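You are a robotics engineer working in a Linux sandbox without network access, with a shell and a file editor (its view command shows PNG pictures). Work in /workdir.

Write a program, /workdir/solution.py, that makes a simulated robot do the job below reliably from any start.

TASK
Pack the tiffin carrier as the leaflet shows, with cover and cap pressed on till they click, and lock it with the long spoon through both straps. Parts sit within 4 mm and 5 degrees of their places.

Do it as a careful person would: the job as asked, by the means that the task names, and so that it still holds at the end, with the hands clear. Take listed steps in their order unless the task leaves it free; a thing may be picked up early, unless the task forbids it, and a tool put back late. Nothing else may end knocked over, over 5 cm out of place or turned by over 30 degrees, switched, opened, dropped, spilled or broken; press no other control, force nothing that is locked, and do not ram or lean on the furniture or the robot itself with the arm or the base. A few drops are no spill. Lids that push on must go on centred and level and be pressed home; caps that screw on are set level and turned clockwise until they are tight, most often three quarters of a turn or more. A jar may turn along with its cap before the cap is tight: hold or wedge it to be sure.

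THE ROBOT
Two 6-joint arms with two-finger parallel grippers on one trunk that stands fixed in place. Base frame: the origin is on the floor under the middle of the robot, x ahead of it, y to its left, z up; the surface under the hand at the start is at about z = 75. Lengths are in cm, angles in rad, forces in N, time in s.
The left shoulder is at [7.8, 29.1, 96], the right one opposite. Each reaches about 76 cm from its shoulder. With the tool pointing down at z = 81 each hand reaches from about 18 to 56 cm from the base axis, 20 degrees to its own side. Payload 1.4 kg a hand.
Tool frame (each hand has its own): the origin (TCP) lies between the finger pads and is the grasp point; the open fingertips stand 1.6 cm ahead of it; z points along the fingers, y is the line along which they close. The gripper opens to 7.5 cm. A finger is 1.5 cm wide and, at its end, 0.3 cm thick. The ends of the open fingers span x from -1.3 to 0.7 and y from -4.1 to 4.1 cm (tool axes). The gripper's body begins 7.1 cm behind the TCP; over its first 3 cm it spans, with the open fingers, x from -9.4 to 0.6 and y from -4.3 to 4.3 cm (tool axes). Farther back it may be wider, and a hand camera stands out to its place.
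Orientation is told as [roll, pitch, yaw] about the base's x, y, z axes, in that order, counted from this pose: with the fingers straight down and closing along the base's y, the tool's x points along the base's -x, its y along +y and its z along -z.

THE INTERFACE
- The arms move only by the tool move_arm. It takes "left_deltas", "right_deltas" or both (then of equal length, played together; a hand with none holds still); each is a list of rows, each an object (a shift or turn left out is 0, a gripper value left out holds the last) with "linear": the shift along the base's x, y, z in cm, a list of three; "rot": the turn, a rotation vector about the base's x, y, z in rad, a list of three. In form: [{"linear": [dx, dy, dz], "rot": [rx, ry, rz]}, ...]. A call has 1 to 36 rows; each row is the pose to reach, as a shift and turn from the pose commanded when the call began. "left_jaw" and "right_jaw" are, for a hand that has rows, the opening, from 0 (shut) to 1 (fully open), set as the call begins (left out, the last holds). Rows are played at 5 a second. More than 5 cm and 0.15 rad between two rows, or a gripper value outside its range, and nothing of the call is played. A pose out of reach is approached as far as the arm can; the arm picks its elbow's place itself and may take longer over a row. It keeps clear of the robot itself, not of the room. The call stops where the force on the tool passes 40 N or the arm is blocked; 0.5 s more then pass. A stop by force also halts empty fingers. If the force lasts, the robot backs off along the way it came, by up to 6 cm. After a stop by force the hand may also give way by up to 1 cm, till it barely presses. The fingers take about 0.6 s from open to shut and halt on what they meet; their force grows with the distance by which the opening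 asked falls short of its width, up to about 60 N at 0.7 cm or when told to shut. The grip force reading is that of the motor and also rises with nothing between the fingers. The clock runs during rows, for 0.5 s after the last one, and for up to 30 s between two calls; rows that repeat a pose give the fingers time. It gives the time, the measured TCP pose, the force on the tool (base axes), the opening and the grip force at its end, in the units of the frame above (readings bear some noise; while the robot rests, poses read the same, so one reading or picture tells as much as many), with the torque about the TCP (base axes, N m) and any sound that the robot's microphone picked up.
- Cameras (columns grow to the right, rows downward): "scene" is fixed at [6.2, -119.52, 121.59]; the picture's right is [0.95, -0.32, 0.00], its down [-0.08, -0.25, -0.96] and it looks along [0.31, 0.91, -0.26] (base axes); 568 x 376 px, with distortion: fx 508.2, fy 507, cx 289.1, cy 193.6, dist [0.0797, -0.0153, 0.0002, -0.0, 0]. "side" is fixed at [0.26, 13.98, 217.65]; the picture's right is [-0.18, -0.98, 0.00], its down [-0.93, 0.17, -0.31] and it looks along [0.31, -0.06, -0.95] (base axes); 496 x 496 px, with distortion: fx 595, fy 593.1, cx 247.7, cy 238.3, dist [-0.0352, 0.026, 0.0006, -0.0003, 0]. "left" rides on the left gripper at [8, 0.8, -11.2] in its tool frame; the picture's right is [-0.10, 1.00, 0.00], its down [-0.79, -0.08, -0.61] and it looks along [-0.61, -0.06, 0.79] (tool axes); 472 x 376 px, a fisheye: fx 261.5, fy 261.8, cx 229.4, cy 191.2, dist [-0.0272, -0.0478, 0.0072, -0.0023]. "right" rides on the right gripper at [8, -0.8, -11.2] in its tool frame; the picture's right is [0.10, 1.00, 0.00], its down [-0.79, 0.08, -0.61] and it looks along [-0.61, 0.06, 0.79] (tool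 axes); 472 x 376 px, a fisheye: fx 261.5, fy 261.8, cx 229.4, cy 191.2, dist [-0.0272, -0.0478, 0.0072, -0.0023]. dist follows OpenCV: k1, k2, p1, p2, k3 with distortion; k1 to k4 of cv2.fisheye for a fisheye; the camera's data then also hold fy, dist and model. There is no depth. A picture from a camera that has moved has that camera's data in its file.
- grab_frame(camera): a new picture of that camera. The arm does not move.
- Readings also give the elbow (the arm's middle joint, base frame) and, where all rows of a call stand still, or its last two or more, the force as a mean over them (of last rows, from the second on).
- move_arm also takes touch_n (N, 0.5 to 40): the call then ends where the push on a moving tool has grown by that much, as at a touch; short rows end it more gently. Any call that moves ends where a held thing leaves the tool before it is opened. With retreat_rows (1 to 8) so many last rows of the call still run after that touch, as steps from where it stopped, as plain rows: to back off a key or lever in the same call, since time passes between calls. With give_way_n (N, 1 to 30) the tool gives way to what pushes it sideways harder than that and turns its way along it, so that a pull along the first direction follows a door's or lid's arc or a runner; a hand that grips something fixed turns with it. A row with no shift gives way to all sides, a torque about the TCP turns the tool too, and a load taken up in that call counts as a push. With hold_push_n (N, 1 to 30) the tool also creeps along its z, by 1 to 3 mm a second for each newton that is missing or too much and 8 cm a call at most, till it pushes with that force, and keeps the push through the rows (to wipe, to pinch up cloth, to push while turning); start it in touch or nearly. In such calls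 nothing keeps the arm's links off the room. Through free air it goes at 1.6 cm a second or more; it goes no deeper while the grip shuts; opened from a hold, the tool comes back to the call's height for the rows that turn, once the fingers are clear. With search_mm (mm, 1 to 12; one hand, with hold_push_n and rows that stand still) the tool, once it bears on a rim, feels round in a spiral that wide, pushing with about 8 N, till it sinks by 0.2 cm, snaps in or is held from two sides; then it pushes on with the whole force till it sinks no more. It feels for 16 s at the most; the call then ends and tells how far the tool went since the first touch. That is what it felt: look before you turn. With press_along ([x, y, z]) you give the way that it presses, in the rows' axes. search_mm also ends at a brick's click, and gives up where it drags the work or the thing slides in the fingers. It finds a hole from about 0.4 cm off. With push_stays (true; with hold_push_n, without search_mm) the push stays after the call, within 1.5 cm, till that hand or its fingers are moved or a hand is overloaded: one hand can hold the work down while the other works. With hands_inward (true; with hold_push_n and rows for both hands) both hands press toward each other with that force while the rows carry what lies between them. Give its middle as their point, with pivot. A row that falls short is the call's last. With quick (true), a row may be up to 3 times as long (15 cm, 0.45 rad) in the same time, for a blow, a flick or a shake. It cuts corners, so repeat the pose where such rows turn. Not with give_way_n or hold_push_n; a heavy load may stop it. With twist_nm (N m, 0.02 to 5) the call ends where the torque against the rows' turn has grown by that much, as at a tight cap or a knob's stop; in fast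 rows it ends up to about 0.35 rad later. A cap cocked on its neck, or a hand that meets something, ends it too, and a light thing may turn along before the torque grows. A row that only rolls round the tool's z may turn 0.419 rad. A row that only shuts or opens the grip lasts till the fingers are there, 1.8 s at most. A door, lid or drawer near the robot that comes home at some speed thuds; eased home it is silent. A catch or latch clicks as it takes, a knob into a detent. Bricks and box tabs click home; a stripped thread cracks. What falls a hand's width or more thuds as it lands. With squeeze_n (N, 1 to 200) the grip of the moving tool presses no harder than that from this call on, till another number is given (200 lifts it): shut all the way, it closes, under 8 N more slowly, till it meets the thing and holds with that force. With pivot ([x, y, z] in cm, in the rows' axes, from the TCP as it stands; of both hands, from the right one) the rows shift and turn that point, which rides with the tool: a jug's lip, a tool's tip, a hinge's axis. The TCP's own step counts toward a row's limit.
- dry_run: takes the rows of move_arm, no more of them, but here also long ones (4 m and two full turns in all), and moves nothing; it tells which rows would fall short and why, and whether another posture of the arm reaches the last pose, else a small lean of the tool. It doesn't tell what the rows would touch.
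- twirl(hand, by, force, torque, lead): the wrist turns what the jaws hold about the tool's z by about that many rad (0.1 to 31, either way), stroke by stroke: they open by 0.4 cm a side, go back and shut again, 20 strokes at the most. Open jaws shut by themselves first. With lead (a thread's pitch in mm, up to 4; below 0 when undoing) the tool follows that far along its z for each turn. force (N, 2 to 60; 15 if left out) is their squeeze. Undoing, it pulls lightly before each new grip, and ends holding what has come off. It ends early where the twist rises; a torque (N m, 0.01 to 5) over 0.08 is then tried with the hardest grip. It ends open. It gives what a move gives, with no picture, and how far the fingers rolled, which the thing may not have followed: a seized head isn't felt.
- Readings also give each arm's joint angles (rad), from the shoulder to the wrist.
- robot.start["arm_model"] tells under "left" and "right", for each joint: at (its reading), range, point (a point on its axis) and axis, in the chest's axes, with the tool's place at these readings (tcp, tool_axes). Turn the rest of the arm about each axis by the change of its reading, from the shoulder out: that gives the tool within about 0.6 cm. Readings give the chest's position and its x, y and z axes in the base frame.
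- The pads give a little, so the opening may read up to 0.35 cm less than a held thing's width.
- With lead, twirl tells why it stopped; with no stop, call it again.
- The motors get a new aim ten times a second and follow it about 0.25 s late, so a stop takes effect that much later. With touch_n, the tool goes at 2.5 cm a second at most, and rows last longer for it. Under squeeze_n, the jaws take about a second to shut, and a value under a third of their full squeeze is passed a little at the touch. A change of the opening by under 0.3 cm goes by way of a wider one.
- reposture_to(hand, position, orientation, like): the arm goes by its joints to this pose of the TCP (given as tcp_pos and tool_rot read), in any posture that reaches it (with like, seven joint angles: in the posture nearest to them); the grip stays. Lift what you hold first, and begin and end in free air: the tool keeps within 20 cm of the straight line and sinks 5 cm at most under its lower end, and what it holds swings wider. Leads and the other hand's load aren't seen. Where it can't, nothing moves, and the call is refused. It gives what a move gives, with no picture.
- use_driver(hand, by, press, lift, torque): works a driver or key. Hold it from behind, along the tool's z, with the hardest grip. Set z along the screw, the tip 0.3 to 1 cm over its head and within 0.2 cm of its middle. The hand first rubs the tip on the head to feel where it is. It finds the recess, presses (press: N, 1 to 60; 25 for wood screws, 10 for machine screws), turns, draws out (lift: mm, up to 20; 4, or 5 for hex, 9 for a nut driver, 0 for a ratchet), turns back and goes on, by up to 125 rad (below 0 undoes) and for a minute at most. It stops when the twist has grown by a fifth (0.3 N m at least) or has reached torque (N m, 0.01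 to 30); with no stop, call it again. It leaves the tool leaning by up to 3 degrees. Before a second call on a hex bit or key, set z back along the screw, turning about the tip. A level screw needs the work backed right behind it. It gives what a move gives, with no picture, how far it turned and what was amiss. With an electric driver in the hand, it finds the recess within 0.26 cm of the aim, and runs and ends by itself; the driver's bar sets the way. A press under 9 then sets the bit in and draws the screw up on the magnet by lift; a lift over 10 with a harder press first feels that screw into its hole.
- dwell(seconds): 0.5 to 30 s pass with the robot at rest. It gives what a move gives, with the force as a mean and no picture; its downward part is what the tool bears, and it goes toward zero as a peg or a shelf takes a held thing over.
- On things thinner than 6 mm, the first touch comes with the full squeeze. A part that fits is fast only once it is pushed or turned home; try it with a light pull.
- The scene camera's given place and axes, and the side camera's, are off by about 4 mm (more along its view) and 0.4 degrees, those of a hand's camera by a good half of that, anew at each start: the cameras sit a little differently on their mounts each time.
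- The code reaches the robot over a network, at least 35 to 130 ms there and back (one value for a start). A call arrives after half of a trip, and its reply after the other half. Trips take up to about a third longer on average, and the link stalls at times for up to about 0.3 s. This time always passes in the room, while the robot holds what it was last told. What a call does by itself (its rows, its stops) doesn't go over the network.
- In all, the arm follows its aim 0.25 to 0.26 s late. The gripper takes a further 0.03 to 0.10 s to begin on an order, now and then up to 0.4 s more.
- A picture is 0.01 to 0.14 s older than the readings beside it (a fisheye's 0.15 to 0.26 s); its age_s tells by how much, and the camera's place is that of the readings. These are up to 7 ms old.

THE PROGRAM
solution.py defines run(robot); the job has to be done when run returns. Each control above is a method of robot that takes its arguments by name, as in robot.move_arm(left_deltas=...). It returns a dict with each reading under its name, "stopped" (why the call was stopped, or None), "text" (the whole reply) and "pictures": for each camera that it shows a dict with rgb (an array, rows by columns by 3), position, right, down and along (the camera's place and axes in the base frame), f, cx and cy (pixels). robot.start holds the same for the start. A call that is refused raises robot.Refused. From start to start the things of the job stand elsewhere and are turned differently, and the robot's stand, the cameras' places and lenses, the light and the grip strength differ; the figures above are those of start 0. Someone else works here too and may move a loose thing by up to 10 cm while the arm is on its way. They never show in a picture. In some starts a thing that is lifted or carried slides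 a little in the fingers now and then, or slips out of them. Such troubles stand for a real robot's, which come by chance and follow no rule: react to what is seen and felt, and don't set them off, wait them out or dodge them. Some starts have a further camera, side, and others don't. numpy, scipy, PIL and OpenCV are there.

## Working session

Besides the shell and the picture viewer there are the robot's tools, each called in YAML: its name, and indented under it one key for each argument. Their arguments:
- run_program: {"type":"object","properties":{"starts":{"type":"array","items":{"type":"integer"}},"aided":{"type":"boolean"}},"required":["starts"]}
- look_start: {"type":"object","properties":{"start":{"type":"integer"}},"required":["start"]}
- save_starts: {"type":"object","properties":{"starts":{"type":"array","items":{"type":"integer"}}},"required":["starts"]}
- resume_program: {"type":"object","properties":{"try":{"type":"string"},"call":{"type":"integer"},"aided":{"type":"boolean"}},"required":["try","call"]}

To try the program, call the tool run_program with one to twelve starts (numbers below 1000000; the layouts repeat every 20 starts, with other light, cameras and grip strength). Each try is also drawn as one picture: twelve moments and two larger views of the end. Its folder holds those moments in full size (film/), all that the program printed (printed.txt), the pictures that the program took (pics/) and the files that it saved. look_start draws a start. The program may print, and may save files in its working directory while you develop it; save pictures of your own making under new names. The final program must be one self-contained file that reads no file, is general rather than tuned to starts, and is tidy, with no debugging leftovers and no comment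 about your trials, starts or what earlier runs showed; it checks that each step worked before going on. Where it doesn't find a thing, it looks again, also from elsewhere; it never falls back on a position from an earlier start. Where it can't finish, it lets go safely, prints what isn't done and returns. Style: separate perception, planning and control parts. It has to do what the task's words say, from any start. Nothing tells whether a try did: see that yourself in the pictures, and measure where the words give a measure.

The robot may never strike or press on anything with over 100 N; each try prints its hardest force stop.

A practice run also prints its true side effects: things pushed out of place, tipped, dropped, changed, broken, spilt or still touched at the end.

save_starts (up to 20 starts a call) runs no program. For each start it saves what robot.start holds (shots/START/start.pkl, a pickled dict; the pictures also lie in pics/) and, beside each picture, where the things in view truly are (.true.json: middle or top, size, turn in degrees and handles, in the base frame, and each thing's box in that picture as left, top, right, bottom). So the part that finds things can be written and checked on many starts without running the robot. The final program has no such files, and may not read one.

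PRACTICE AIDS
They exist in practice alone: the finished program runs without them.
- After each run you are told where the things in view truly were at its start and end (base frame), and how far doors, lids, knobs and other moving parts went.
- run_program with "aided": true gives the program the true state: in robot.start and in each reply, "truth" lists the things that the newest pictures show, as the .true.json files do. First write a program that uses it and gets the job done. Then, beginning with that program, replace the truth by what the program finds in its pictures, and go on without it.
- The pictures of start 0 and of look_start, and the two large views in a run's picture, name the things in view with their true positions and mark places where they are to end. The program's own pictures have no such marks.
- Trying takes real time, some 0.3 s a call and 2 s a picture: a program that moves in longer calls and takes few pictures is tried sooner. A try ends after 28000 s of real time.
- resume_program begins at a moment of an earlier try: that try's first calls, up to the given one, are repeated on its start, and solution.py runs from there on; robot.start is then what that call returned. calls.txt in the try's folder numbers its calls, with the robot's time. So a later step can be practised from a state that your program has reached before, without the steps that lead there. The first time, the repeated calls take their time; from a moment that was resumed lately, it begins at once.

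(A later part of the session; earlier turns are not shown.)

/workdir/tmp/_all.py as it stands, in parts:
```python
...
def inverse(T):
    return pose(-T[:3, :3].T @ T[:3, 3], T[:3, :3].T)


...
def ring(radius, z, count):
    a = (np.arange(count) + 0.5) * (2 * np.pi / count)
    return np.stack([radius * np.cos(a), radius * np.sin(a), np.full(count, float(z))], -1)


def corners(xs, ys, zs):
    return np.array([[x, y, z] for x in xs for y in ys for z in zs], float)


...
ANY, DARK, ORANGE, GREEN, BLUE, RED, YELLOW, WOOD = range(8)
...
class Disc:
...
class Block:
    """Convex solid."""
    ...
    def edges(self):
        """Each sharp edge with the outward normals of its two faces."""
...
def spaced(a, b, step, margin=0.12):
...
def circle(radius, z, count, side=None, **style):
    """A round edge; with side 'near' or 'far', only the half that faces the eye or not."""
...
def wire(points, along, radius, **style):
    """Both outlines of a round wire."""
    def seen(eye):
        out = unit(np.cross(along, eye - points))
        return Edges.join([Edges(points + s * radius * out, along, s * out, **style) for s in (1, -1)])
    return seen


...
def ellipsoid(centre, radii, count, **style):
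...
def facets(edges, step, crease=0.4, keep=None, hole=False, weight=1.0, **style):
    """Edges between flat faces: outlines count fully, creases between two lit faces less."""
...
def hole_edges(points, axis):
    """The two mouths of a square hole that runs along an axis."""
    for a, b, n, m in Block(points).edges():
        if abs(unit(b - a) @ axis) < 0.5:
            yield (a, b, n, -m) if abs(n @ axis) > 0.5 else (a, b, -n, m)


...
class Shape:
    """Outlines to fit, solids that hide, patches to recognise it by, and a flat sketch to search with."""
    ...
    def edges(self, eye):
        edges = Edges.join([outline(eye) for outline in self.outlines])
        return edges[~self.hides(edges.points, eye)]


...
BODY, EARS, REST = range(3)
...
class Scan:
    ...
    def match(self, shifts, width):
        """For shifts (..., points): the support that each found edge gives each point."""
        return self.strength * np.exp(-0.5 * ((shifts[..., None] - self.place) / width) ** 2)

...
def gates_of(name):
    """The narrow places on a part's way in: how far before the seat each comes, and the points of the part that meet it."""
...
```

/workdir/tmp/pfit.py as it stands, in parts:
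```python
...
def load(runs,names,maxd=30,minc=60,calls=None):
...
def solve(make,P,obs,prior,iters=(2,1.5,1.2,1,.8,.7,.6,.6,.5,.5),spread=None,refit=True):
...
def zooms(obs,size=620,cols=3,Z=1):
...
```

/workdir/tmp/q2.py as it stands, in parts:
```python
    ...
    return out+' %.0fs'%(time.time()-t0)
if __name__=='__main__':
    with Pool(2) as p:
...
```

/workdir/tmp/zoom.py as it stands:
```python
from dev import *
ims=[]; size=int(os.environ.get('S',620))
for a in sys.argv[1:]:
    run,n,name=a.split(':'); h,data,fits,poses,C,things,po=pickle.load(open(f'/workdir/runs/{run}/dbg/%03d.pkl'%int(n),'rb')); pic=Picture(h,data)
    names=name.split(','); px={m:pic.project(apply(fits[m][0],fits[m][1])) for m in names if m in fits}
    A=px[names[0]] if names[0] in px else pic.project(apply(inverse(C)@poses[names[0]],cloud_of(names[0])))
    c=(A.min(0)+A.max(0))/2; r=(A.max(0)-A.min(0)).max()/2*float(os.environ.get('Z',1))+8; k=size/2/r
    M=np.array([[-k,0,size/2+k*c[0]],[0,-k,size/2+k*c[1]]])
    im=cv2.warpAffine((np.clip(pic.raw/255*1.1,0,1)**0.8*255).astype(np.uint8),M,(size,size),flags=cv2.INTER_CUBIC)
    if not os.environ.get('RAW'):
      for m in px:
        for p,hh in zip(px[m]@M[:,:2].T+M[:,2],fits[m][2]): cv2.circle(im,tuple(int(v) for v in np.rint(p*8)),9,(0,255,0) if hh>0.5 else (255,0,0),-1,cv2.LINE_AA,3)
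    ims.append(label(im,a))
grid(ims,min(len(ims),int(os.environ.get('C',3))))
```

```bash
cd /workdir; sed -n 168,232p runs/025_start29/calls.log | cut -c1-150 | sed -E 's/ (board[12]|spoon|cap|pot|lid|bread) [0-9.]+\/[0-9]+\/[0-9]+//g'
```

```text
141 move r 10  [44.38, -24.73, 82.36] [0.0, 0.7, -3.2] 0.32  
142 look r  rice 0.91/230/1 dal 0.87/173/7 cover 0.94/33/0 frame 0.94/150/5
   held [ 0.02  0.01  0.17 -0.02 -0.   -0.  ]
[ck 142]
143 move r 29  [36.77, -11.46, 96.16] [1.0, 0.2, -1.5] 0.32  
144 look r  rice 0.90/229/0 frame 0.92/122/3 dal 0.77/107/2 cover 0.92/40/1
       rice [-0.04  0.14 12.3  -0.25 -0.11 -0.23] sd [0.06 0.06 0.05 0.64 0.61 0.63] 
145 move r 11  [36.76, -11.6, 94.14] [0.3, 0.2, -2.5] 0.32  
146 look r  rice 0.88/230/0 frame 0.88/128/1 dal 0.79/112/3 cover 0.91/23/0
       rice [-0.05  0.28 10.29  0.17 -0.11  0.21] sd [0.05 0.04 0.04 0.49 0.46 0.47] 
147 move r 10  [37.0, -11.76, 92.22] [0.5, 0.0, -2.0] 0.32  
148 look r  rice 0.90/225/0 frame 0.92/109/1 dal 0.83/119/2
       rice [-0.09 -0.02  8.38 -0.47  0.78  0.3 ] sd [0.04 0.04 0.04 0.42 0.39 0.39] 
149 move r 6  [37.06, -11.8, 92.34] [1.1, 0.0, -2.1] 0.32  
150 move r 6  [36.94, -11.75, 92.18] [-0.8, -0.1, -1.6] 0.32  
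151 move r 6  [36.91, -11.71, 92.39] [-0.4, -0.6, -0.4] 0.32  
152 look r  rice 0.89/225/0 frame 0.93/105/1 dal 0.84/119/2 cover 0.87/20/0
       rice [-0.11  0.04  8.56 -0.24 -0.22 -1.36] sd [0.03 0.03 0.03 0.37 0.34 0.34] 
153 move r 6  [36.98, -11.85, 92.3] [-0.7, -0.6, -2.2] 0.32  
154 move r 6  [36.93, -11.78, 92.32] [0.3, 0.4, -2.3] 0.32  
155 look r  rice 0.90/225/0 frame 0.90/109/2 dal 0.80/119/2 cover 0.86/20/0
       rice [-0.06  0.04  8.46 -0.66 -0.25  0.71] sd [0.03 0.03 0.03 0.34 0.31 0.31] 
156 move r 6  [36.95, -11.77, 92.3] [-0.1, 0.1, -3.1] 0.32  
157 look r  rice 0.89/225/0 frame 0.90/108/3 dal 0.81/119/0 cover 0.86/21/0
       rice [-0.02  0.    8.46 -1.04 -0.2   1.44] sd [0.03 0.03 0.03 0.31 0.29 0.29] 
158 move r 11  [36.86, -11.76, 91.7] [-0.5, -0.7, 4.3] 0.32  
159 look r  rice 0.89/220/2 frame 0.88/90/2 dal 0.83/117/1 cover 0.83/20/0
       rice [-0.16 -0.07  7.91 -2.13  0.51 -0.16] sd [0.05 0.04 0.04 0.56 0.55 0.55] 
160 move r 9  [36.74, -11.72, 92.3] [-1.3, -0.2, -2.8] 0.32  
161 look r  rice 0.90/228/3 frame 0.92/109/2 dal 0.82/119/2
       rice [-0.07  0.27  8.33  0.85  0.48  0.62] sd [0.04 0.04 0.04 0.45 0.44 0.42] 
162 move r 6  [37.35, -11.59, 92.73] [-1.8, 0.0, -1.0] 0.32  
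163 move r 6  [36.99, -11.61, 92.49] [0.0, 0.0, -1.7] 0.32  
164 move r 6  [37.04, -11.64, 92.36] [-0.5, -0.7, -2.5] 0.32  
165 look r  rice 0.89/230/2 frame 0.91/107/3 dal 0.81/120/0 cover 0.88/20/0
       rice [ 0.02 -0.03  8.4   0.74  0.59 -1.28] sd [0.04 0.03 0.04 0.39 0.38 0.36] 
166 move r 6  [37.0, -11.59, 92.49] [-1.4, 0.1, -1.9] 0.32  
167 look r  rice 0.88/230/1 frame 0.91/107/2 dal 0.82/117/1 cover 0.86/20/0
       rice [-0.   -0.01  8.56  0.87  0.33 -2.42] sd [0.03 0.03 0.03 0.35 0.33 0.32] 
168 move r 14  [36.89, -11.61, 91.76] [-0.6, 0.3, 6.9] 0.32  
169 look r  rice 0.89/223/2 frame 0.89/89/1 dal 0.79/119/1
       rice [-0.07  0.04  7.87 -0.52  0.56 -1.85] sd [0.05 0.05 0.04 0.56 0.56 0.56] 
170 move r 8  [36.92, -11.6, 92.18] [-0.4, -1.0, -2.4] 0.32  
171 look r  rice 0.88/229/4 frame 0.90/109/1 dal 0.82/114/1
       rice [0.08 0.17 8.19 0.83 0.68 0.19] sd [0.04 0.04 0.04 0.45 0.44 0.43] 
172 move r 6  [37.02, -11.92, 92.61] [-1.5, 0.5, -2.1] 0.32  
173 move r 6  [36.93, -11.64, 92.62] [-0.9, -0.4, -2.3] 0.32  
174 move r 6  [36.97, -11.71, 92.51] [0.0, -0.3, -2.1] 0.32  
175 look r  rice 0.87/229/3 frame 0.91/108/3 dal 0.84/114/0 cover 0.89/20/0
       rice [-0.07  0.02  8.54  0.93  0.75 -0.28] sd [0.04 0.03 0.04 0.39 0.38 0.36] 
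176 move r 6  [37.03, -11.72, 92.46] [0.0, -0.6, -1.8] 0.32  
177 move r 6  [37.0, -11.7, 92.45] [-1.3, 0.4, -1.7] 0.32  
178 look r  rice 0.88/230/2 frame 0.92/108/1 dal 0.81/115/0 cover 0.87/20/0
       rice [-0.01  0.05  8.45  1.16  0.6   0.12] sd [0.03 0.03 0.03 0.35 0.34 0.32] 
179 move r 15  [36.86, -11.64, 91.73] [-0.3, 1.3, 7.0] 0.32  
180 look r  rice 0.88/221/1 frame 0.91/90/1 dal 0.81/118/1 cover 0.88/20/0
       rice [-0.12 -0.07  7.88 -1.31  0.77 -0.91] sd [0.05 0.04 0.04 0.56 0.56 0.55] 
181 move r 8  [36.81, -11.74, 92.17] [-0.5, -0.8, -2.2] 0.32  
182 look r  rice 0.88/229/3 frame 0.92/110/2 dal 0.80/116/2
       rice [-0.07  0.24  8.18  0.84  1.18  0.58] sd [0.04 0.04 0.04 0.45 0.44 0.42] 
183 move r 6  [36.85, -11.64, 92.83] [-0.5, -0.5, -3.4] 0.32  
184 move r 6  [36.93, -11.82, 92.34] [-2.4, -0.1, -2.1] 0.32  
185 look r  rice 0.88/229/2 frame 0.91/106/1 dal 0.82/115/0
       rice [-0.03  0.15  8.34  1.04  0.58  1.75] sd [0.04 0.03 0.04 0.39 0.38 0.36] 
186 move r 6  [37.12, -11.85, 92.52] [0.2, -0.2, -2.5] 0.32  
```

```bash
cd /workdir; sed -n 233,392p runs/025_start29/calls.log | grep -E "^ +rice|TROUBLE" | cut -c1-62 | awk '{printf "%s%s",$0,(NR%2?"  |":"\n")}'; sed -n 355,375p runs/025_start29/calls.log | cut -c1-90; cd tmp; S=640 C=2 Z=1.05 python3 zoom.py 025_start29:157:rice,frame 025_start29:169:rice,frame
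```

```text
       rice [-0.05 -0.01  8.47  1.05  0.43  0.66] sd [0.03 0.0  |       rice [-0.19 -0.12  7.88 -1.52  0.7  -0.2 ] sd [0.05 0.0
       rice [-0.04  0.15  8.12  0.33  0.89  0.7 ] sd [0.04 0.0  |       rice [ 0.03  0.11  8.7   0.62 -0.14  1.3 ] sd [0.04 0.0
       rice [-0.03  0.07  8.51  1.01  0.26  1.04] sd [0.03 0.0  |       rice [-0.16 -0.18  7.86 -2.14  0.86 -0.59] sd [0.05 0.0
       rice [-0.18  0.15  8.17  0.91  1.37  0.19] sd [0.04 0.0  |       rice [-0.01  0.06  8.13  2.76 -0.29 -8.84] sd [0.05 0.0
       rice [-0.06  0.01  8.58  0.29  0.24  0.26] sd [0.04 0.0  |       rice [0.01 0.06 8.4  0.77 0.13 0.61] sd [0.03 0.03 0.04
       rice [-0.22 -0.22  7.86 -3.35  0.9  -0.86] sd [0.05 0.0  |!! TROUBLE the rice does not go in
       rice [-0.13  0.19 12.02  1.91  0.59 -0.24] sd [0.06 0.0  |       rice [ 0.    0.02 10.26 -0.35  0.51  0.76] sd [0.05 0.0
       rice [-0.06  0.32  8.34  0.38  0.53  0.48] sd [0.04 0.0  |       rice [-0.06  0.03  8.26 -0.1  -0.11 -0.62] sd [0.03 0.0
       rice [-0.04  0.11  8.29  0.32 -0.25 -1.11] sd [0.03 0.0  |       rice [ 0.03  0.24  8.25  0.45 -0.17 -0.67] sd [0.03 0.0
       rice [-0.1   0.09  7.84 -1.95  0.58 -0.97] sd [0.05 0.0  |       rice [-0.07  0.08  8.4   0.21  0.44  0.06] sd [0.04 0.0
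       rice [-0.11  0.11  8.31  2.13  1.05 -1.25] sd [0.04 0.0  |       rice [-0.03  0.25  8.38  2.71  0.48 -1.15] sd [0.03 0.0
       rice [-0.12  0.05  8.59  1.61  0.84 -1.08] sd [0.03 0.0  |       rice [-0.07 -0.14  7.82 -3.26  0.73 -0.19] sd [0.05 0.0
       rice [-0.07  0.15  8.32  0.96  0.61  0.7 ] sd [0.04 0.0  |       rice [-0.01  0.14  8.55  1.64  0.54  0.7 ] sd [0.04 0.0
       rice [-0.06  0.03  7.83 -1.29  0.59 -0.24] sd [0.05 0.0  |       rice [0.09 0.11 8.44 0.77 0.67 0.13] sd [0.04 0.04 0.04
       rice [-0.06  0.07  8.38  2.23  0.64 -1.02] sd [0.04 0.0  |       rice [-0.03  0.13  8.49  2.41  0.65 -0.14] sd [0.03 0.0
       rice [-0.03 -0.02  7.85 -0.91 -0.04 -0.41] sd [0.05 0.0  |       rice [-0.03  0.22  8.24  0.17 -0.19  0.5 ] sd [0.04 0.0
       rice [-0.02  0.16  8.47  0.24  0.53  0.75] sd [0.04 0.0  |       rice [-0.1   0.11  8.28  1.37  0.53 -0.25] sd [0.03 0.0
       rice [-0.06  0.3   8.46  1.79 -0.02  0.93] sd [0.03 0.0  |       rice [-0.17  0.05  7.8  -1.62  0.53 -0.58] sd [0.05 0.0
       rice [-0.03  0.08  8.39  0.28  0.29  0.33] sd [0.04 0.0  |       rice [ 0.    0.11  7.21  1.34 -0.12  0.12] sd [0.05 0.0
       rice [-0.04 -0.    3.97 -0.16  0.64 -0.63] sd [0.04 0.0  |       rice [0.14 0.08 0.74 0.05 0.01 0.27] sd [0.05 0.04 0.05
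       rice [ 0.03  0.09 -0.05 -0.39 -0.08  0.34] sd [0.04 0.0  |276 move r 6  [37.67, -12.18, 93.17] [0.2, 0.1, -2.4] 0.25  
277 move r 6  [36.96, -12.23, 92.81] [-1.3, 0.2, -2.4] 0.25  
278 look r  rice 0.91/229/1 frame 0.91/93/1 board1 0.95/41/0 dal 0.78/102/1 bread 0.85/100
       rice [-0.02  0.16  8.47  0.24  0.53  0.75] sd [0.04 0.03 0.03 0.38 0.38 0.38] 
279 move r 6  [37.14, -12.19, 92.68] [-1.0, -0.1, -2.5] 0.25  
280 move r 6  [37.19, -12.33, 92.82] [0.1, 0.0, -1.4] 0.25  
281 move r 6  [36.98, -12.24, 92.68] [-1.1, -0.6, -1.6] 0.25  
282 look r  rice 0.92/228/1 frame 0.94/92/2 board1 0.95/42/1 dal 0.82/101/0 bread 0.87/99/
       rice [-0.1   0.11  8.28  1.37  0.53 -0.25] sd [0.03 0.03 0.03 0.34 0.34 0.33] 
283 move r 6  [37.2, -12.15, 92.96] [-0.6, 0.1, -1.6] 0.25  
284 move r 6  [36.89, -12.21, 92.84] [-0.5, -0.9, -2.4] 0.25  
285 look r  rice 0.91/230/1 frame 0.93/92/0 board1 0.94/42/0 dal 0.84/99/0 bread 0.85/104/
       rice [-0.06  0.3   8.46  1.79 -0.02  0.93] sd [0.03 0.03 0.03 0.31 0.31 0.3 ] 
286 move r 15  [36.81, -12.15, 92.01] [-0.4, -0.6, 4.3] 0.25  
287 look r  rice 0.88/224/5 frame 0.97/78/0 board1 0.93/44/0 dal 0.78/106/0 bread 0.88/107
       rice [-0.17  0.05  7.8  -1.62  0.53 -0.58] sd [0.05 0.04 0.04 0.55 0.55 0.57] 
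288 move r 9  [37.01, -12.29, 92.73] [-1.3, -0.1, -2.6] 0.25  
289 look r  rice 0.92/229/9 frame 0.92/93/1 board1 0.93/40/0 dal 0.79/98/0 bread 0.88/102/
       rice [-0.03  0.08  8.39  0.28  0.29  0.33] sd [0.04 0.04 0.04 0.44 0.44 0.44] 
290 move r 13  [37.03, -12.22, 91.57] [-0.1, 1.1, -1.7] 0.25  
291 look r  rice 0.91/181/2 frame 0.91/78/0 board1 0.94/44/0 dal 0.79/100/0 bread 0.85/108
```

View /workdir/tmp/a.jpg

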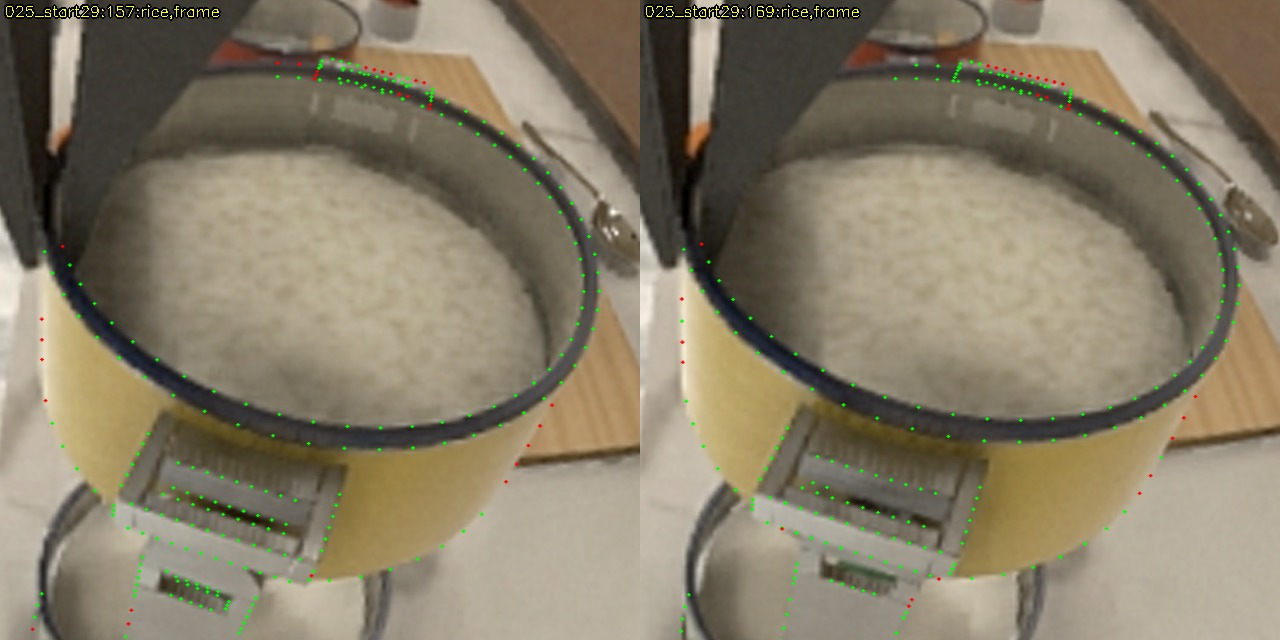

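```bash
cd /workdir/tmp; cat > gates.py <<'E'
from dev import *
rows=[]
for f in sorted(glob.glob('/workdir/runs/%s/calls.log'%sys.argv[1])):
    prev=None
    for l in open(f):
        m=re.match(r' +(dal|rice|bread|lid|cover|pot|cap) \[([^\]]*)\]',l)
        if not m: continue
        n=m[1]; v=np.array(m[2].split(),float); g=gates_of(n)[0][0]
        if prev is not None and prev[0]==n and prev[1][2]>g+0.1 and v[2]<g+0.08 and (len(sys.argv)<3 or n in sys.argv[2:]):
            print(f.split('/')[3][-2:],'%-5s'%n,'ok  ' if v[2]<g-0.35 else 'FAIL',prev[1]-g*np.eye(6)[2],v-g*np.eye(6)[2])
        prev=(n,v)
E
python3 gates.py '025*' dal rice bread lid | grep -v "^29 rice"
```

```text
20 dal   ok   [ 0.04 -0.04  0.39 -0.04 -0.62 -0.14] [-0.19 -0.01 -0.36  0.35  0.28  0.31]
20 dal   ok   [-0.01  0.05  0.5  -0.42 -0.38  0.05] [-0.04  0.09 -0.62 -0.05 -0.09 -0.01]
20 rice  ok   [-0.02 -0.04  0.49  0.49  0.31  0.13] [ 0.   -0.02 -0.78  0.65  0.37  0.45]
20 bread ok   [ 0.09  0.03  0.37 -0.15 -0.39  0.29] [ 0.07  0.04 -0.57 -0.15 -0.37  0.3 ]
20 lid   ok   [ 0.    0.03  0.24  0.37 -0.6   0.06] [-0.15  0.18 -0.91  0.6   0.07  0.56]
21 dal   ok   [ 0.02  0.08  0.65 -0.24 -0.6  -0.07] [-0.    0.16 -0.71 -0.42 -0.76 -0.31]
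21 rice  FAIL [ 0.03  0.09  0.58  0.35 -0.07  0.76] [-0.12 -0.12 -0.04 -2.27 -0.06  0.18]
21 rice  ok   [-0.   -0.15  0.5   1.59 -0.11  0.23] [ 0.1  -0.07 -0.99  0.75 -0.91  0.69]
21 bread ok   [ 0.   -0.07  0.37  0.07 -0.04  0.59] [ 0.05  0.06 -1.03 -0.05  0.06 -0.32]
21 lid   FAIL [ 0.07  0.08  0.62 -0.06 -0.43 -0.6 ] [ 0.09 -0.06 -0.05  0.29 -2.92  2.2 ]
21 lid   FAIL [ 0.01 -0.1   0.43 -0.54 -0.17 -0.26] [ 0.09 -0.17 -0.1   0.03 -4.2   1.94]
21 lid   FAIL [-0.01 -0.01  0.52  0.41 -0.11  0.46] [ 0.02 -0.05  0.04  0.45 -1.08  1.07]
21 lid   ok   [ 0.07 -0.09  0.35 -0.68 -0.28 -1.1 ] [-0.11 -0.56 -0.85 -2.3  -0.56 -0.86]
22 dal   ok   [ 0.01  0.06  0.46  0.03  0.06 -0.32] [ 0.08 -0.03 -0.77 -0.34  0.26  0.06]
22 rice  ok   [ 0.02 -0.01  0.39  0.12 -0.37 -0.03] [-0.06  0.01 -0.85  0.09 -0.16 -0.31]
22 bread FAIL [ 0.05 -0.01  0.4   0.17 -0.97 -0.41] [-0.13 -0.08 -0.08 -2.14  0.55 -0.11]
22 bread ok   [-0.01  0.04  0.51  0.83 -0.11 -0.01] [ 0.06 -0.05 -0.87  0.32 -0.18  0.57]
22 lid   ok   [-0.09  0.    0.51 -0.14  0.6  -1.67] [ 0.01  0.06 -0.89  0.08  0.86  0.42]
24 dal   ok   [-0.01  0.02  0.29 -0.72  0.1  -0.51] [ 0.04  0.31 -0.68  0.85 -0.01  0.39]
24 rice  ok   [ 0.01 -0.01  0.37 -0.99 -0.96  0.58] [ 0.08 -0.1  -0.79  0.58 -0.31 -0.28]
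24 bread ok   [-0.04 -0.06  0.42 -0.54  0.24  0.4 ] [ 0.12 -0.04 -0.72 -0.4  -0.24 -0.55]
26 dal   ok   [-0.    0.02  0.73  0.61 -0.26  0.14] [ 0.02  0.1  -0.76  0.86 -0.48 -0.25]
26 rice  FAIL [-0.02  0.1   0.53 -0.6   0.53  0.32] [-0.14  0.11 -0.02  0.44  0.34  0.31]
26 rice  ok   [-0.07 -0.07  0.57 -1.06  0.2   0.62] [ 0.14  0.11 -1.05 -0.4  -0.81 -0.49]
26 bread ok   [-0.01  0.09  0.42  0.3   0.64 -0.36] [ 0.08 -0.13 -0.83 -0.21  0.16  0.43]
29 dal   ok   [ 0.01 -0.04  0.41 -0.3  -0.26  0.36] [-0.18 -0.21 -0.71 -1.19  1.65  3.99]
29 bread ok   [ 0.07  0.    0.38 -0.07  0.34 -0.52] [ 0.06 -0.18 -0.47 -1.13 -0.13  0.17]
29 lid   ok   [ 0.02  0.06  0.48 -0.4  -0.77  0.16] [ 0.07  0.05 -0.91 -0.4  -0.75  0.33]
```

```bash
cd /workdir; sed -n 354,643p runs/025_start21/calls.log | grep -E "^ +lid|TROUBLE|look|==" | sed -E 's/ (board[12]|spoon|cap|pot|rice|dal|cover) [0-9.]+\/[0-9]+\/[0-9]+//g; s/ sd .*//' | awk '/look/{if(p)print p; p=$0;next}{print p,$0;p=""}' | cut -c1-140 | awk 'NR<30 || NR>56'
```

```text
 == pick lid right 0.0 final
277 look r  lid 0.86/211/9
279 look r  lid 0.85/206/2
287 look r  lid 0.89/184/3
290 look r  lid 0.85/183/0 frame 0.83/91/11 bread 0.44/135/12        lid [ 0.05 -0.21  3.94 -0.57 -0.99 -0.72]
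292 look r  lid 0.88/184/2 frame 0.85/82/3 bread 0.42/131/8        lid [ 0.05 -0.01  3.07  0.66 -0.1   0.37]
296 look r  lid 0.87/182/1 frame* 0.89/91/4 bread 0.39/124/9        lid [ 0.02 -0.13  2.97 -2.06 -0.32 -2.08]
298 look r  lid 0.88/182/0 frame 0.77/92/3 bread 0.38/133/5        lid [ 0.05  0.04  3.24 -1.16 -1.01 -0.38]
304 look r  lid 0.89/182/0 frame 0.82/91/3 bread 0.36/130/5        lid [ 0.1   0.11  3.13 -1.01 -0.32  0.41]
306 look r  lid 0.86/179/2 frame 0.85/80/0 bread 0.33/128/6        lid [ 0.1   0.18  2.75  2.21 -0.39 -0.5 ]
308 look r  lid 0.88/183/1 frame 0.88/89/2 bread 0.38/128/9        lid [ 0.19 -0.04  2.93 -0.31 -0.11 -0.03]
311 look r  lid 0.88/183/1 frame 0.81/90/1 bread 0.39/129/11        lid [ 0.1   0.02  2.9  -1.11 -0.08  0.42]
313 look r  lid 0.87/183/0 frame 0.84/94/1 bread 0.38/130/8        lid [ 0.06  0.04  3.11 -0.71 -0.07 -1.22]
320 look r  lid 0.89/183/2 frame 0.86/90/1 bread 0.36/128/7        lid [ 0.15  0.03  3.1  -0.1  -1.05 -0.14]
322 look r  lid 0.85/175/1 frame 0.84/83/0 bread 0.40/131/7        lid [ 0.09  0.19  2.72  1.06 -0.4   1.13]
324 look r  lid 0.88/185/0 frame 0.85/84/1 bread 0.38/129/7        lid [ 0.12  0.    2.82  0.19 -0.31  0.39]
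327 look r  lid 0.86/185/0 frame 0.86/91/3 bread 0.36/129/7        lid [ 0.11 -0.09  3.34  0.14 -0.5  -1.  ]
332 look r  lid 0.87/184/0 frame 0.84/89/1 bread 0.39/129/10        lid [ 0.14 -0.02  3.06  0.04 -0.06 -0.83]
334 look r  lid 0.86/183/0 frame 0.79/91/1 bread 0.39/131/8        lid [ 0.08  0.13  3.04  0.62  0.31 -1.07]
336 look r  lid 0.89/178/2 frame 0.84/84/0 bread 0.40/133/11        lid [ 0.25  0.24  2.76  2.19 -0.65 -0.81]
338 look r  lid 0.89/184/1 frame 0.86/84/0 bread 0.41/130/7        lid [ 0.07  0.04  3.    0.38 -0.28 -0.16]
341 look r  lid 0.88/185/1 frame 0.83/85/0 bread 0.32/130/6        lid [ 0.12  0.06  3.06  0.49 -0.53  0.73]
343 look r  lid 0.90/185/1 frame 0.83/91/1 bread 0.38/129/6        lid [ 0.05  0.04  3.07  0.35 -0.06 -0.17]
346 look r  lid 0.89/185/1 frame 0.86/91/0 bread 0.39/129/8        lid [ 0.1   0.03  3.09  0.52 -0.35  0.03]
348 look r  lid 0.91/184/1 frame 0.83/81/0 bread 0.37/129/5        lid [ 0.15  0.15  2.75  1.68 -0.51  0.47]
350 look r  lid 0.89/187/0 frame 0.87/85/0 bread 0.36/129/8        lid [ 0.02 -0.02  3.    0.8   0.14  0.08]
352 look r  lid 0.90/184/0 frame 0.86/80/0 bread 0.39/131/7        lid [ 0.15  0.23  2.74  1.57 -0.4  -0.04]
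354 look r  lid 0.88/187/0 frame 0.86/92/0 bread 0.42/129/10        lid [-0.04 -0.06  2.97 -0.22  0.16 -0.14]
356 look r  lid 0.88/181/0 frame 0.86/81/1 bread 0.40/129/7        lid [ 0.07  0.14  2.66  0.83 -1.2   0.53]
435 look r  lid 0.89/180/0 frame 0.74/96/1 bread 0.41/132/8        lid [-0.03 -0.02  4.03 -0.5  -0.18 -0.16]
437 look r  lid 0.89/180/1 frame 0.89/83/0 bread 0.39/129/7        lid [-0.05 -0.04  2.77 -0.54  0.08  0.2 ]
439 look r  lid 0.89/179/0 frame 0.83/84/0 bread 0.37/130/7        lid [ 0.1   0.03  3.    0.48 -0.21  0.12]
445 look r  lid 0.90/179/0 frame 0.83/84/0 bread 0.34/125/5        lid [ 0.02 -0.13  2.88  0.27  0.07  0.03]
447 look r  lid 0.88/179/0 frame 0.83/87/1 bread 0.36/129/9        lid [ 0.08  0.03  3.11  1.3  -0.44 -0.48]
449 look r  lid 0.89/175/1 frame 0.85/79/0 bread 0.39/128/8        lid [ 0.06  0.12  2.73  1.39  0.48 -1.4 ]
451 look r  lid 0.88/180/0 frame 0.85/84/1 bread 0.37/125/5        lid [ 0.05 -0.08  2.92 -0.15 -0.06  0.38]
454 look r  lid 0.88/179/0 frame 0.83/91/1 bread 0.40/129/7        lid [ 0.16  0.12  3.21  0.09 -0.71 -0.84]
456 look r  lid 0.87/180/0 frame 0.82/81/1 bread 0.38/127/6        lid [ 0.06  0.07  2.88 -0.12 -0.14 -0.16]
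459 look r  lid 0.87/179/0 frame 0.84/80/1 bread 0.38/122/4        lid [ 0.07 -0.09  2.87 -0.68 -0.28 -1.1 ]
461 look r  lid 0.85/124/1 frame 0.86/97/3 bread 0.32/105/4        lid [-0.11 -0.56  1.67 -2.3  -0.56 -0.86]
463 look r  lid 0.75/119/0 frame 0.79/132/6 bread 0.27/70/4        lid [ 0.01 -0.59  0.63 -2.93  0.34 -1.68]
465 look r  lid 0.77/116/1 frame 0.79/148/4 bread 0.48/48/4        lid [ 0.   -0.54  0.25 -1.38  0.06 -0.81]
467 look r  lid 0.82/125/5 frame 0.80/155/4 bread 0.49/52/2
469 look r  lid 0.86/143/4 frame 0.74/102/4 bread 0.52/46/2 == seated lid [ 0.04 -0.42 12.6 ] 0.014 [ 0.    0.1  12.45]
 == pick lid left 0.5 final
472 look l  lid 0.85/128/9 bread 0.69/83/11 frame 0.84/77/12
474 look l  lid 0.81/126/2 bread 0.81/102/8 frame 0.82/117/7
478 look l  lid 0.69/98/0 bread 0.78/111/5 frame 0.84/139/7
479 look l  lid 0.71/101/0 frame 0.84/139/4 bread 0.78/110/4        lid [-0.03  0.03 -0.01 -0.45  0.41  1.04]
481 look l  lid 0.69/99/0 frame 0.86/136/2 bread 0.74/110/3        lid [-0.04  0.04 -0.04 -0.22  0.16  0.67]
483 look l  lid 0.71/125/6 frame 0.85/141/2 bread 0.77/91/9
485 look l  lid 0.81/132/3 frame 0.87/95/2 bread 0.81/68/2 == seated lid [-0.01  0.09 12.35] 0.021 [ 0.    0.1  12.45]
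```

```bash
cd /workdir/tmp; export OMP_NUM_THREADS=1 OPENBLAS_NUM_THREADS=1; sed -n 362,378p ../runs/025_start21/calls.log | cut -c1-200; S=640 C=2 Z=1.6 python3 zoom.py 025_start21:290:lid,frame,bread,rice,dal 025_start21:346:lid,frame,bread,rice,dal
```

```text
282 move r 6  [38.81, -42.53, 82.07] [0.2, 0.3, 1.2] 2.65  
283 move r 7  [38.97, -42.64, 80.77] [-0.4, 0.6, -0.1] 2.65  
284 move r 7  [38.66, -42.48, 79.89] [-0.2, 0.0, 1.0] 2.65  
285 move r 4 {'right_jaw': 0.0} [38.61, -42.47, 79.83] [-0.1, 0.6, 1.0] 0.7  
286 move r 10  [38.48, -42.36, 82.13] [-0.6, 0.2, -1.5] 0.7  
287 look r  lid 0.89/184/3 board2 0.93/69/3 spoon 0.80/66/9
   held [-0.03  0.08 -0.02 -0.   -0.01 -0.  ]
[ck 287]
288 move r 26  [42.53, -31.27, 97.08] [-1.8, 0.1, -0.7] 0.7  
289 move r 26  [36.41, -3.37, 95.48] [-0.1, 0.5, 0.0] 0.7  
290 look r  lid 0.85/183/0 frame 0.83/91/11 board1 0.91/40/0 cap 0.58/21/0 dal 0.47/109/6 rice 0.44/124/13 bread 0.44/135/12
       lid [ 0.05 -0.21  3.94 -0.57 -0.99 -0.72] sd [0.06 0.06 0.05 0.72 0.64 0.84] 
291 move r 8  [36.64, -3.36, 94.62] [-0.5, 0.5, -0.3] 0.7  
292 look r  lid 0.88/184/2 frame 0.85/82/3 board1 0.95/38/0 dal 0.45/110/9 rice 0.27/116/3 bread 0.42/131/8
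       lid [ 0.05 -0.01  3.07  0.66 -0.1   0.37] sd [0.05 0.05 0.04 0.55 0.49 0.69] 
293 move r 6  [36.58, -3.3, 94.48] [0.6, -0.2, 0.0] 0.7  
294 move r 6  [36.68, -3.47, 94.36] [-0.6, -0.6, -1.4] 0.7  
```

View /workdir/tmp/a.jpg

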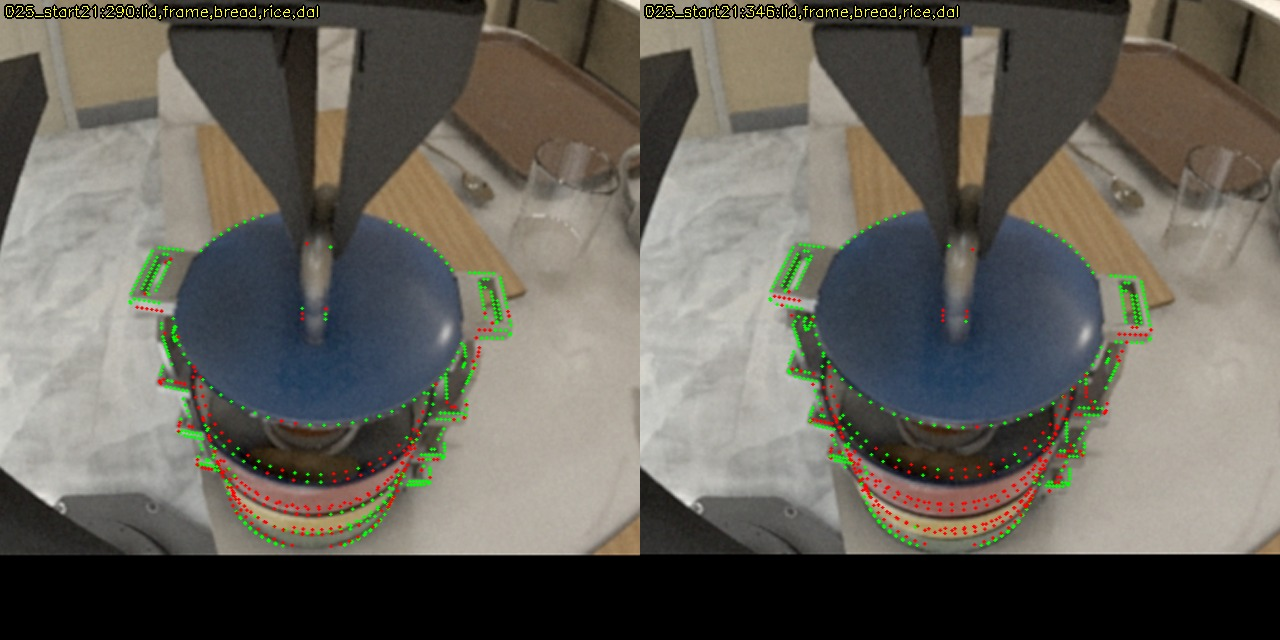

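```bash
cd /workdir/runs; ls -la --time-style=full-iso 025_start26 | head -20; for s in 20 21 22 24 26 29; do echo $s $(stat -c %y 025_start$s/dbg/* | sort | sed -n '1p;$p' | cut -c12-19) $(ls 025_start$s/dbg | wc -l); done; sed -n 40,70p 025_start22/calls.txt | cut -c1-100; du -sh /workdir/runs; df -h /workdir | tail -1
```

```text
total 1464
drwxr-xr-x  6 agent agent    4096 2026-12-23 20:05:11.888567139 +0000 .
drwxr-xr-x 56 agent agent    4096 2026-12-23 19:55:27.200542477 +0000 ..
-rw-r--r--  1 agent agent   30663 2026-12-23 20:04:44.112892914 +0000 calls.log
-rw-r--r--  1 agent agent    5746 1970-01-01 00:00:00.000000000 +0000 calls.txt
drwxr-xr-x  2 agent agent    4096 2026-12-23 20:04:37.549758410 +0000 ck
drwxr-xr-x  2 agent agent    4096 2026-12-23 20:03:25.008562631 +0000 dbg
drwxr-xr-x  2 agent agent    4096 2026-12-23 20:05:11.700567131 +0000 film
-rw-r--r--  1 agent agent 1417916 1970-01-01 00:00:00.000000000 +0000 film.png
drwxr-xr-x  2 agent agent    4096 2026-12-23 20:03:24.669074282 +0000 pics
-rw-r--r--  1 agent agent     747 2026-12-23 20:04:44.112892914 +0000 printed.txt
-rw-r--r--  1 agent agent     118 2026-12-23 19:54:58.403787053 +0000 solution.py
20 19:57:20 20:32:16 339
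21 19:57:36 20:29:10 350
22 19:57:14 20:08:21 118
24 19:57:45 20:02:51 59
26 19:57:25 20:03:25 69
29 19:57:26 20:15:00 168
40 106.1 s move_arm
41 106.2 s grab_frame
42 108.2 s move_arm
43 111.4 s move_arm
44 113.6 s move_arm
45 115.2 s move_arm
46 116.1 s reposture_to
47 117.5 s move_arm
48 118.9 s move_arm
49 127.0 s move_arm
50 127.1 s grab_frame
51 129.6 s move_arm
52 131.8 s move_arm
53 134.3 s move_arm
54 137.3 s move_arm
55 137.4 s grab_frame
56 143.6 s move_arm
57 148.2 s move_arm
58 152.8 s move_arm
59 152.9 s grab_frame
60 155.6 s move_arm
61 155.7 s grab_frame
62 158.1 s move_arm
63 160.5 s move_arm
64 162.1 s move_arm
65 164.9 s move_arm
66 165.0 s grab_frame
67 171.7 s move_arm
68 171.8 s grab_frame
69 174.7 s move_arm
70 174.8 s grab_frame
1.9G	/workdir/runs
/dev/vda        252G  3.3G   78G   4% /
```

```bash
cd /workdir/tmp; export OMP_NUM_THREADS=1 OPENBLAS_NUM_THREADS=1; cat > r1.py <<'E'
from pfit import *
import dev
runs=['025_start%d'%s for s in (20,21,22,29)]+['023_start23']
def make(n,P):
    lo,hi=P['elo'],P['ehi']; outlines=[];solids=[]
    for s in (1,-1):
        def box(x0,x1,y0,y1): return corners((s*x0,s*x1),(y0,y1),(lo,hi))
        st=dict(weight=.7,group=EARS)
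        outlines+=[facets(Block(box(4.5,P['ex'],-P['ey'],P['ey'])).edges(),0.22,keep=lambda p:np.abs(p[:,0])>4.9,**st),facets(hole_edges(box(P['h0'],P['h1'],-P['hy'],P['hy']),Z),0.22,crease=1.,hole=True,**st)]
        solids+=[Block(box(*sp)) for sp in ((4.6,P['h0'],-P['ey'],P['ey']),(P['h1'],P['ex'],-P['ey'],P['ey']),(4.7,P['ex'],P['hy'],P['ey']),(4.7,P['ex'],-P['ey'],-P['hy']))]
    rim=circle(P['r'],P['rz'],80,colour=BLUE)(Z); rim=rim[np.abs(rim.points[:,1])>1.5]
    outlines+=[lambda e:rim,wire(spaced((0,-1.3,P['bar']),(0,1.3,P['bar']),.3),Y,P['bw'],group=EARS)]
    outlines+=[wire(spaced((0,y,1.5),(0,y,2.4),.3),Z,P['bw'],weight=.4,group=REST) for y in (P['py'],-P['py'])]
    solids+=[Disc(P['r']-.05,P['rz']),Disc(3.2,.85),Block(corners((-.24,.24),(-2.2,2.2),(P['bar']-.24,P['bar']+.24)))]
    return Shape(outlines,solids)
obs=load(runs,['lid'],maxd=24,minc=110)
seen={};sel=[]
for o in obs:
    k=(o.tag[:11],tuple(np.round(inverse(o.rel)[:3,3]/1.5)))
    if k not in seen: seen[k]=1; sel.append(o)
print(len(obs),len(sel))
P=dict(elo=.3,ehi=.7,ex=6.17,ey=1.3,h0=5.35,h1=5.88,hy=1,r=4.8,rz=.45,bar=3.55,bw=.32,py=2.1)
P=solve(make,P,sel,dict(elo=.3,ehi=.3,ex=.003,ey=.1,h0=.05,h1=.05,hy=.1,r=.1,bar=.3,bw=.1,py=.2))
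sel.sort(key=lambda o:np.linalg.norm(o.rel[:3,3])); zooms([sel[i] for i in (0,4,8,12,16,20)],size=430,cols=3)
E
python3 r1.py
```

```text
119 25
0 share 0.864
9 share 0.907
elo 0.154(0.007)  ehi 0.695(0.005)  ex 6.170(0.003)  ey 1.299(0.005)  h0 5.347(0.005)  h1 5.896(0.006)  hy 1.004(0.007)  r 4.801(0.005)  bar 3.449(0.046)  bw 0.395(0.003)  py 1.994(0.036)
```

View /workdir/tmp/a.jpg

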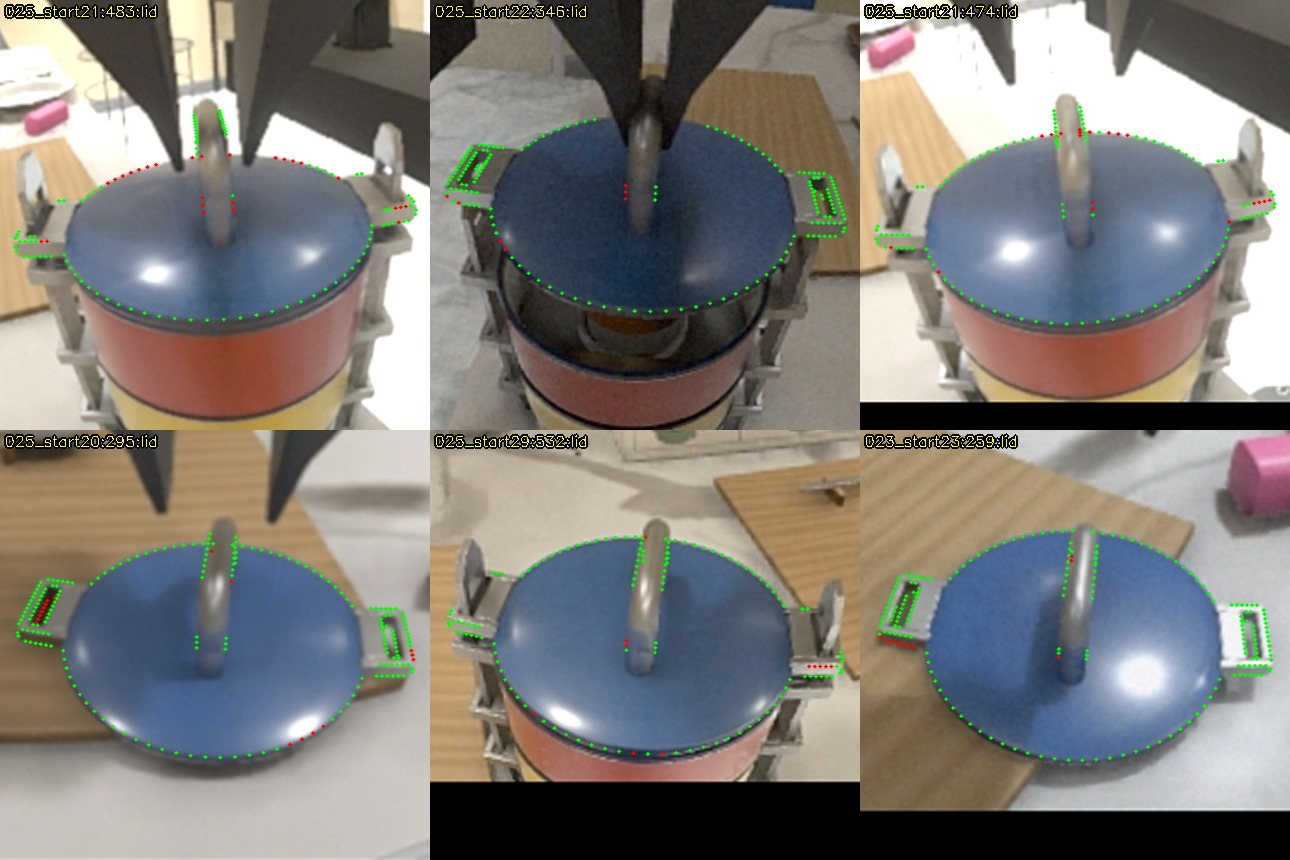

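```bash
cd /workdir/tmp; export OMP_NUM_THREADS=1 OPENBLAS_NUM_THREADS=1; cat > r2.py <<'E'
from pfit import *
runs=['025_start%d'%s for s in (20,21,22,24,26,29)]+['023_start23']
def thin(obs,q=1.5):
    seen={};sel=[]
    for o in obs:
        k=(o.tag[:11],tuple(np.round(inverse(o.rel)[:3,3]/q)))
        if k not in seen: seen[k]=1; sel.append(o)
    print(len(obs),len(sel)); return sel
def make(n,P):
    zs=(-P['t'],P['t'])
    stem=Block(np.vstack([corners((P['sh'],4.8),(-P['w'],P['w']),zs),corners((P['tip'],),(-P['tw'],P['tw']),zs)]))
    B=np.array([P['bx'],0,P['bz']]); R=np.array([P['a'],P['b'],P['c']])
    outlines=[facets(stem.edges(),0.45,keep=lambda p:(p[:,0]<4.4)&(p[:,0]>-8.1)),facets(stem.edges(),0.2,keep=lambda p:p[:,0]<=-8.1,group=EARS),ellipsoid(B,R,36,group=REST)]
    bowl=Block(np.vstack([ring(0.93,0,12),Z*.9,-Z*.9])*R+B)
    return Shape(outlines,[stem,bowl])
if __name__=='__main__':
  sel=thin([o for o in load(runs,['spoon'],maxd=27,minc=50) if 'start29' not in o.tag])
  P=dict(t=.125,sh=-8.1,w=.4,tip=-8.95,tw=.15,bx=6.8,bz=-.15,a=2.15,b=1.5,c=.35)
  P=solve(make,P,sel,dict(t=.03,sh=.002,w=.05,tip=.03,tw=.05,bx=.03,bz=.15,a=.1,b=.01,c=.1))
  sel.sort(key=lambda o:np.linalg.norm(o.rel[:3,3])); zooms([sel[i] for i in np.linspace(0,len(sel)-1,6).astype(int)],size=430,cols=3)
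E
python3 r2.py
```

```text
208 34
0 share 0.861
9 share 0.917
t 0.016(0.003)  sh -8.100(0.002)  w 0.374(0.002)  tip -8.946(0.022)  tw 0.157(0.017)  bx 6.799(0.021)  bz -0.053(0.009)  a 2.185(0.008)  b 1.518(0.005)  c 0.362(0.018)
```

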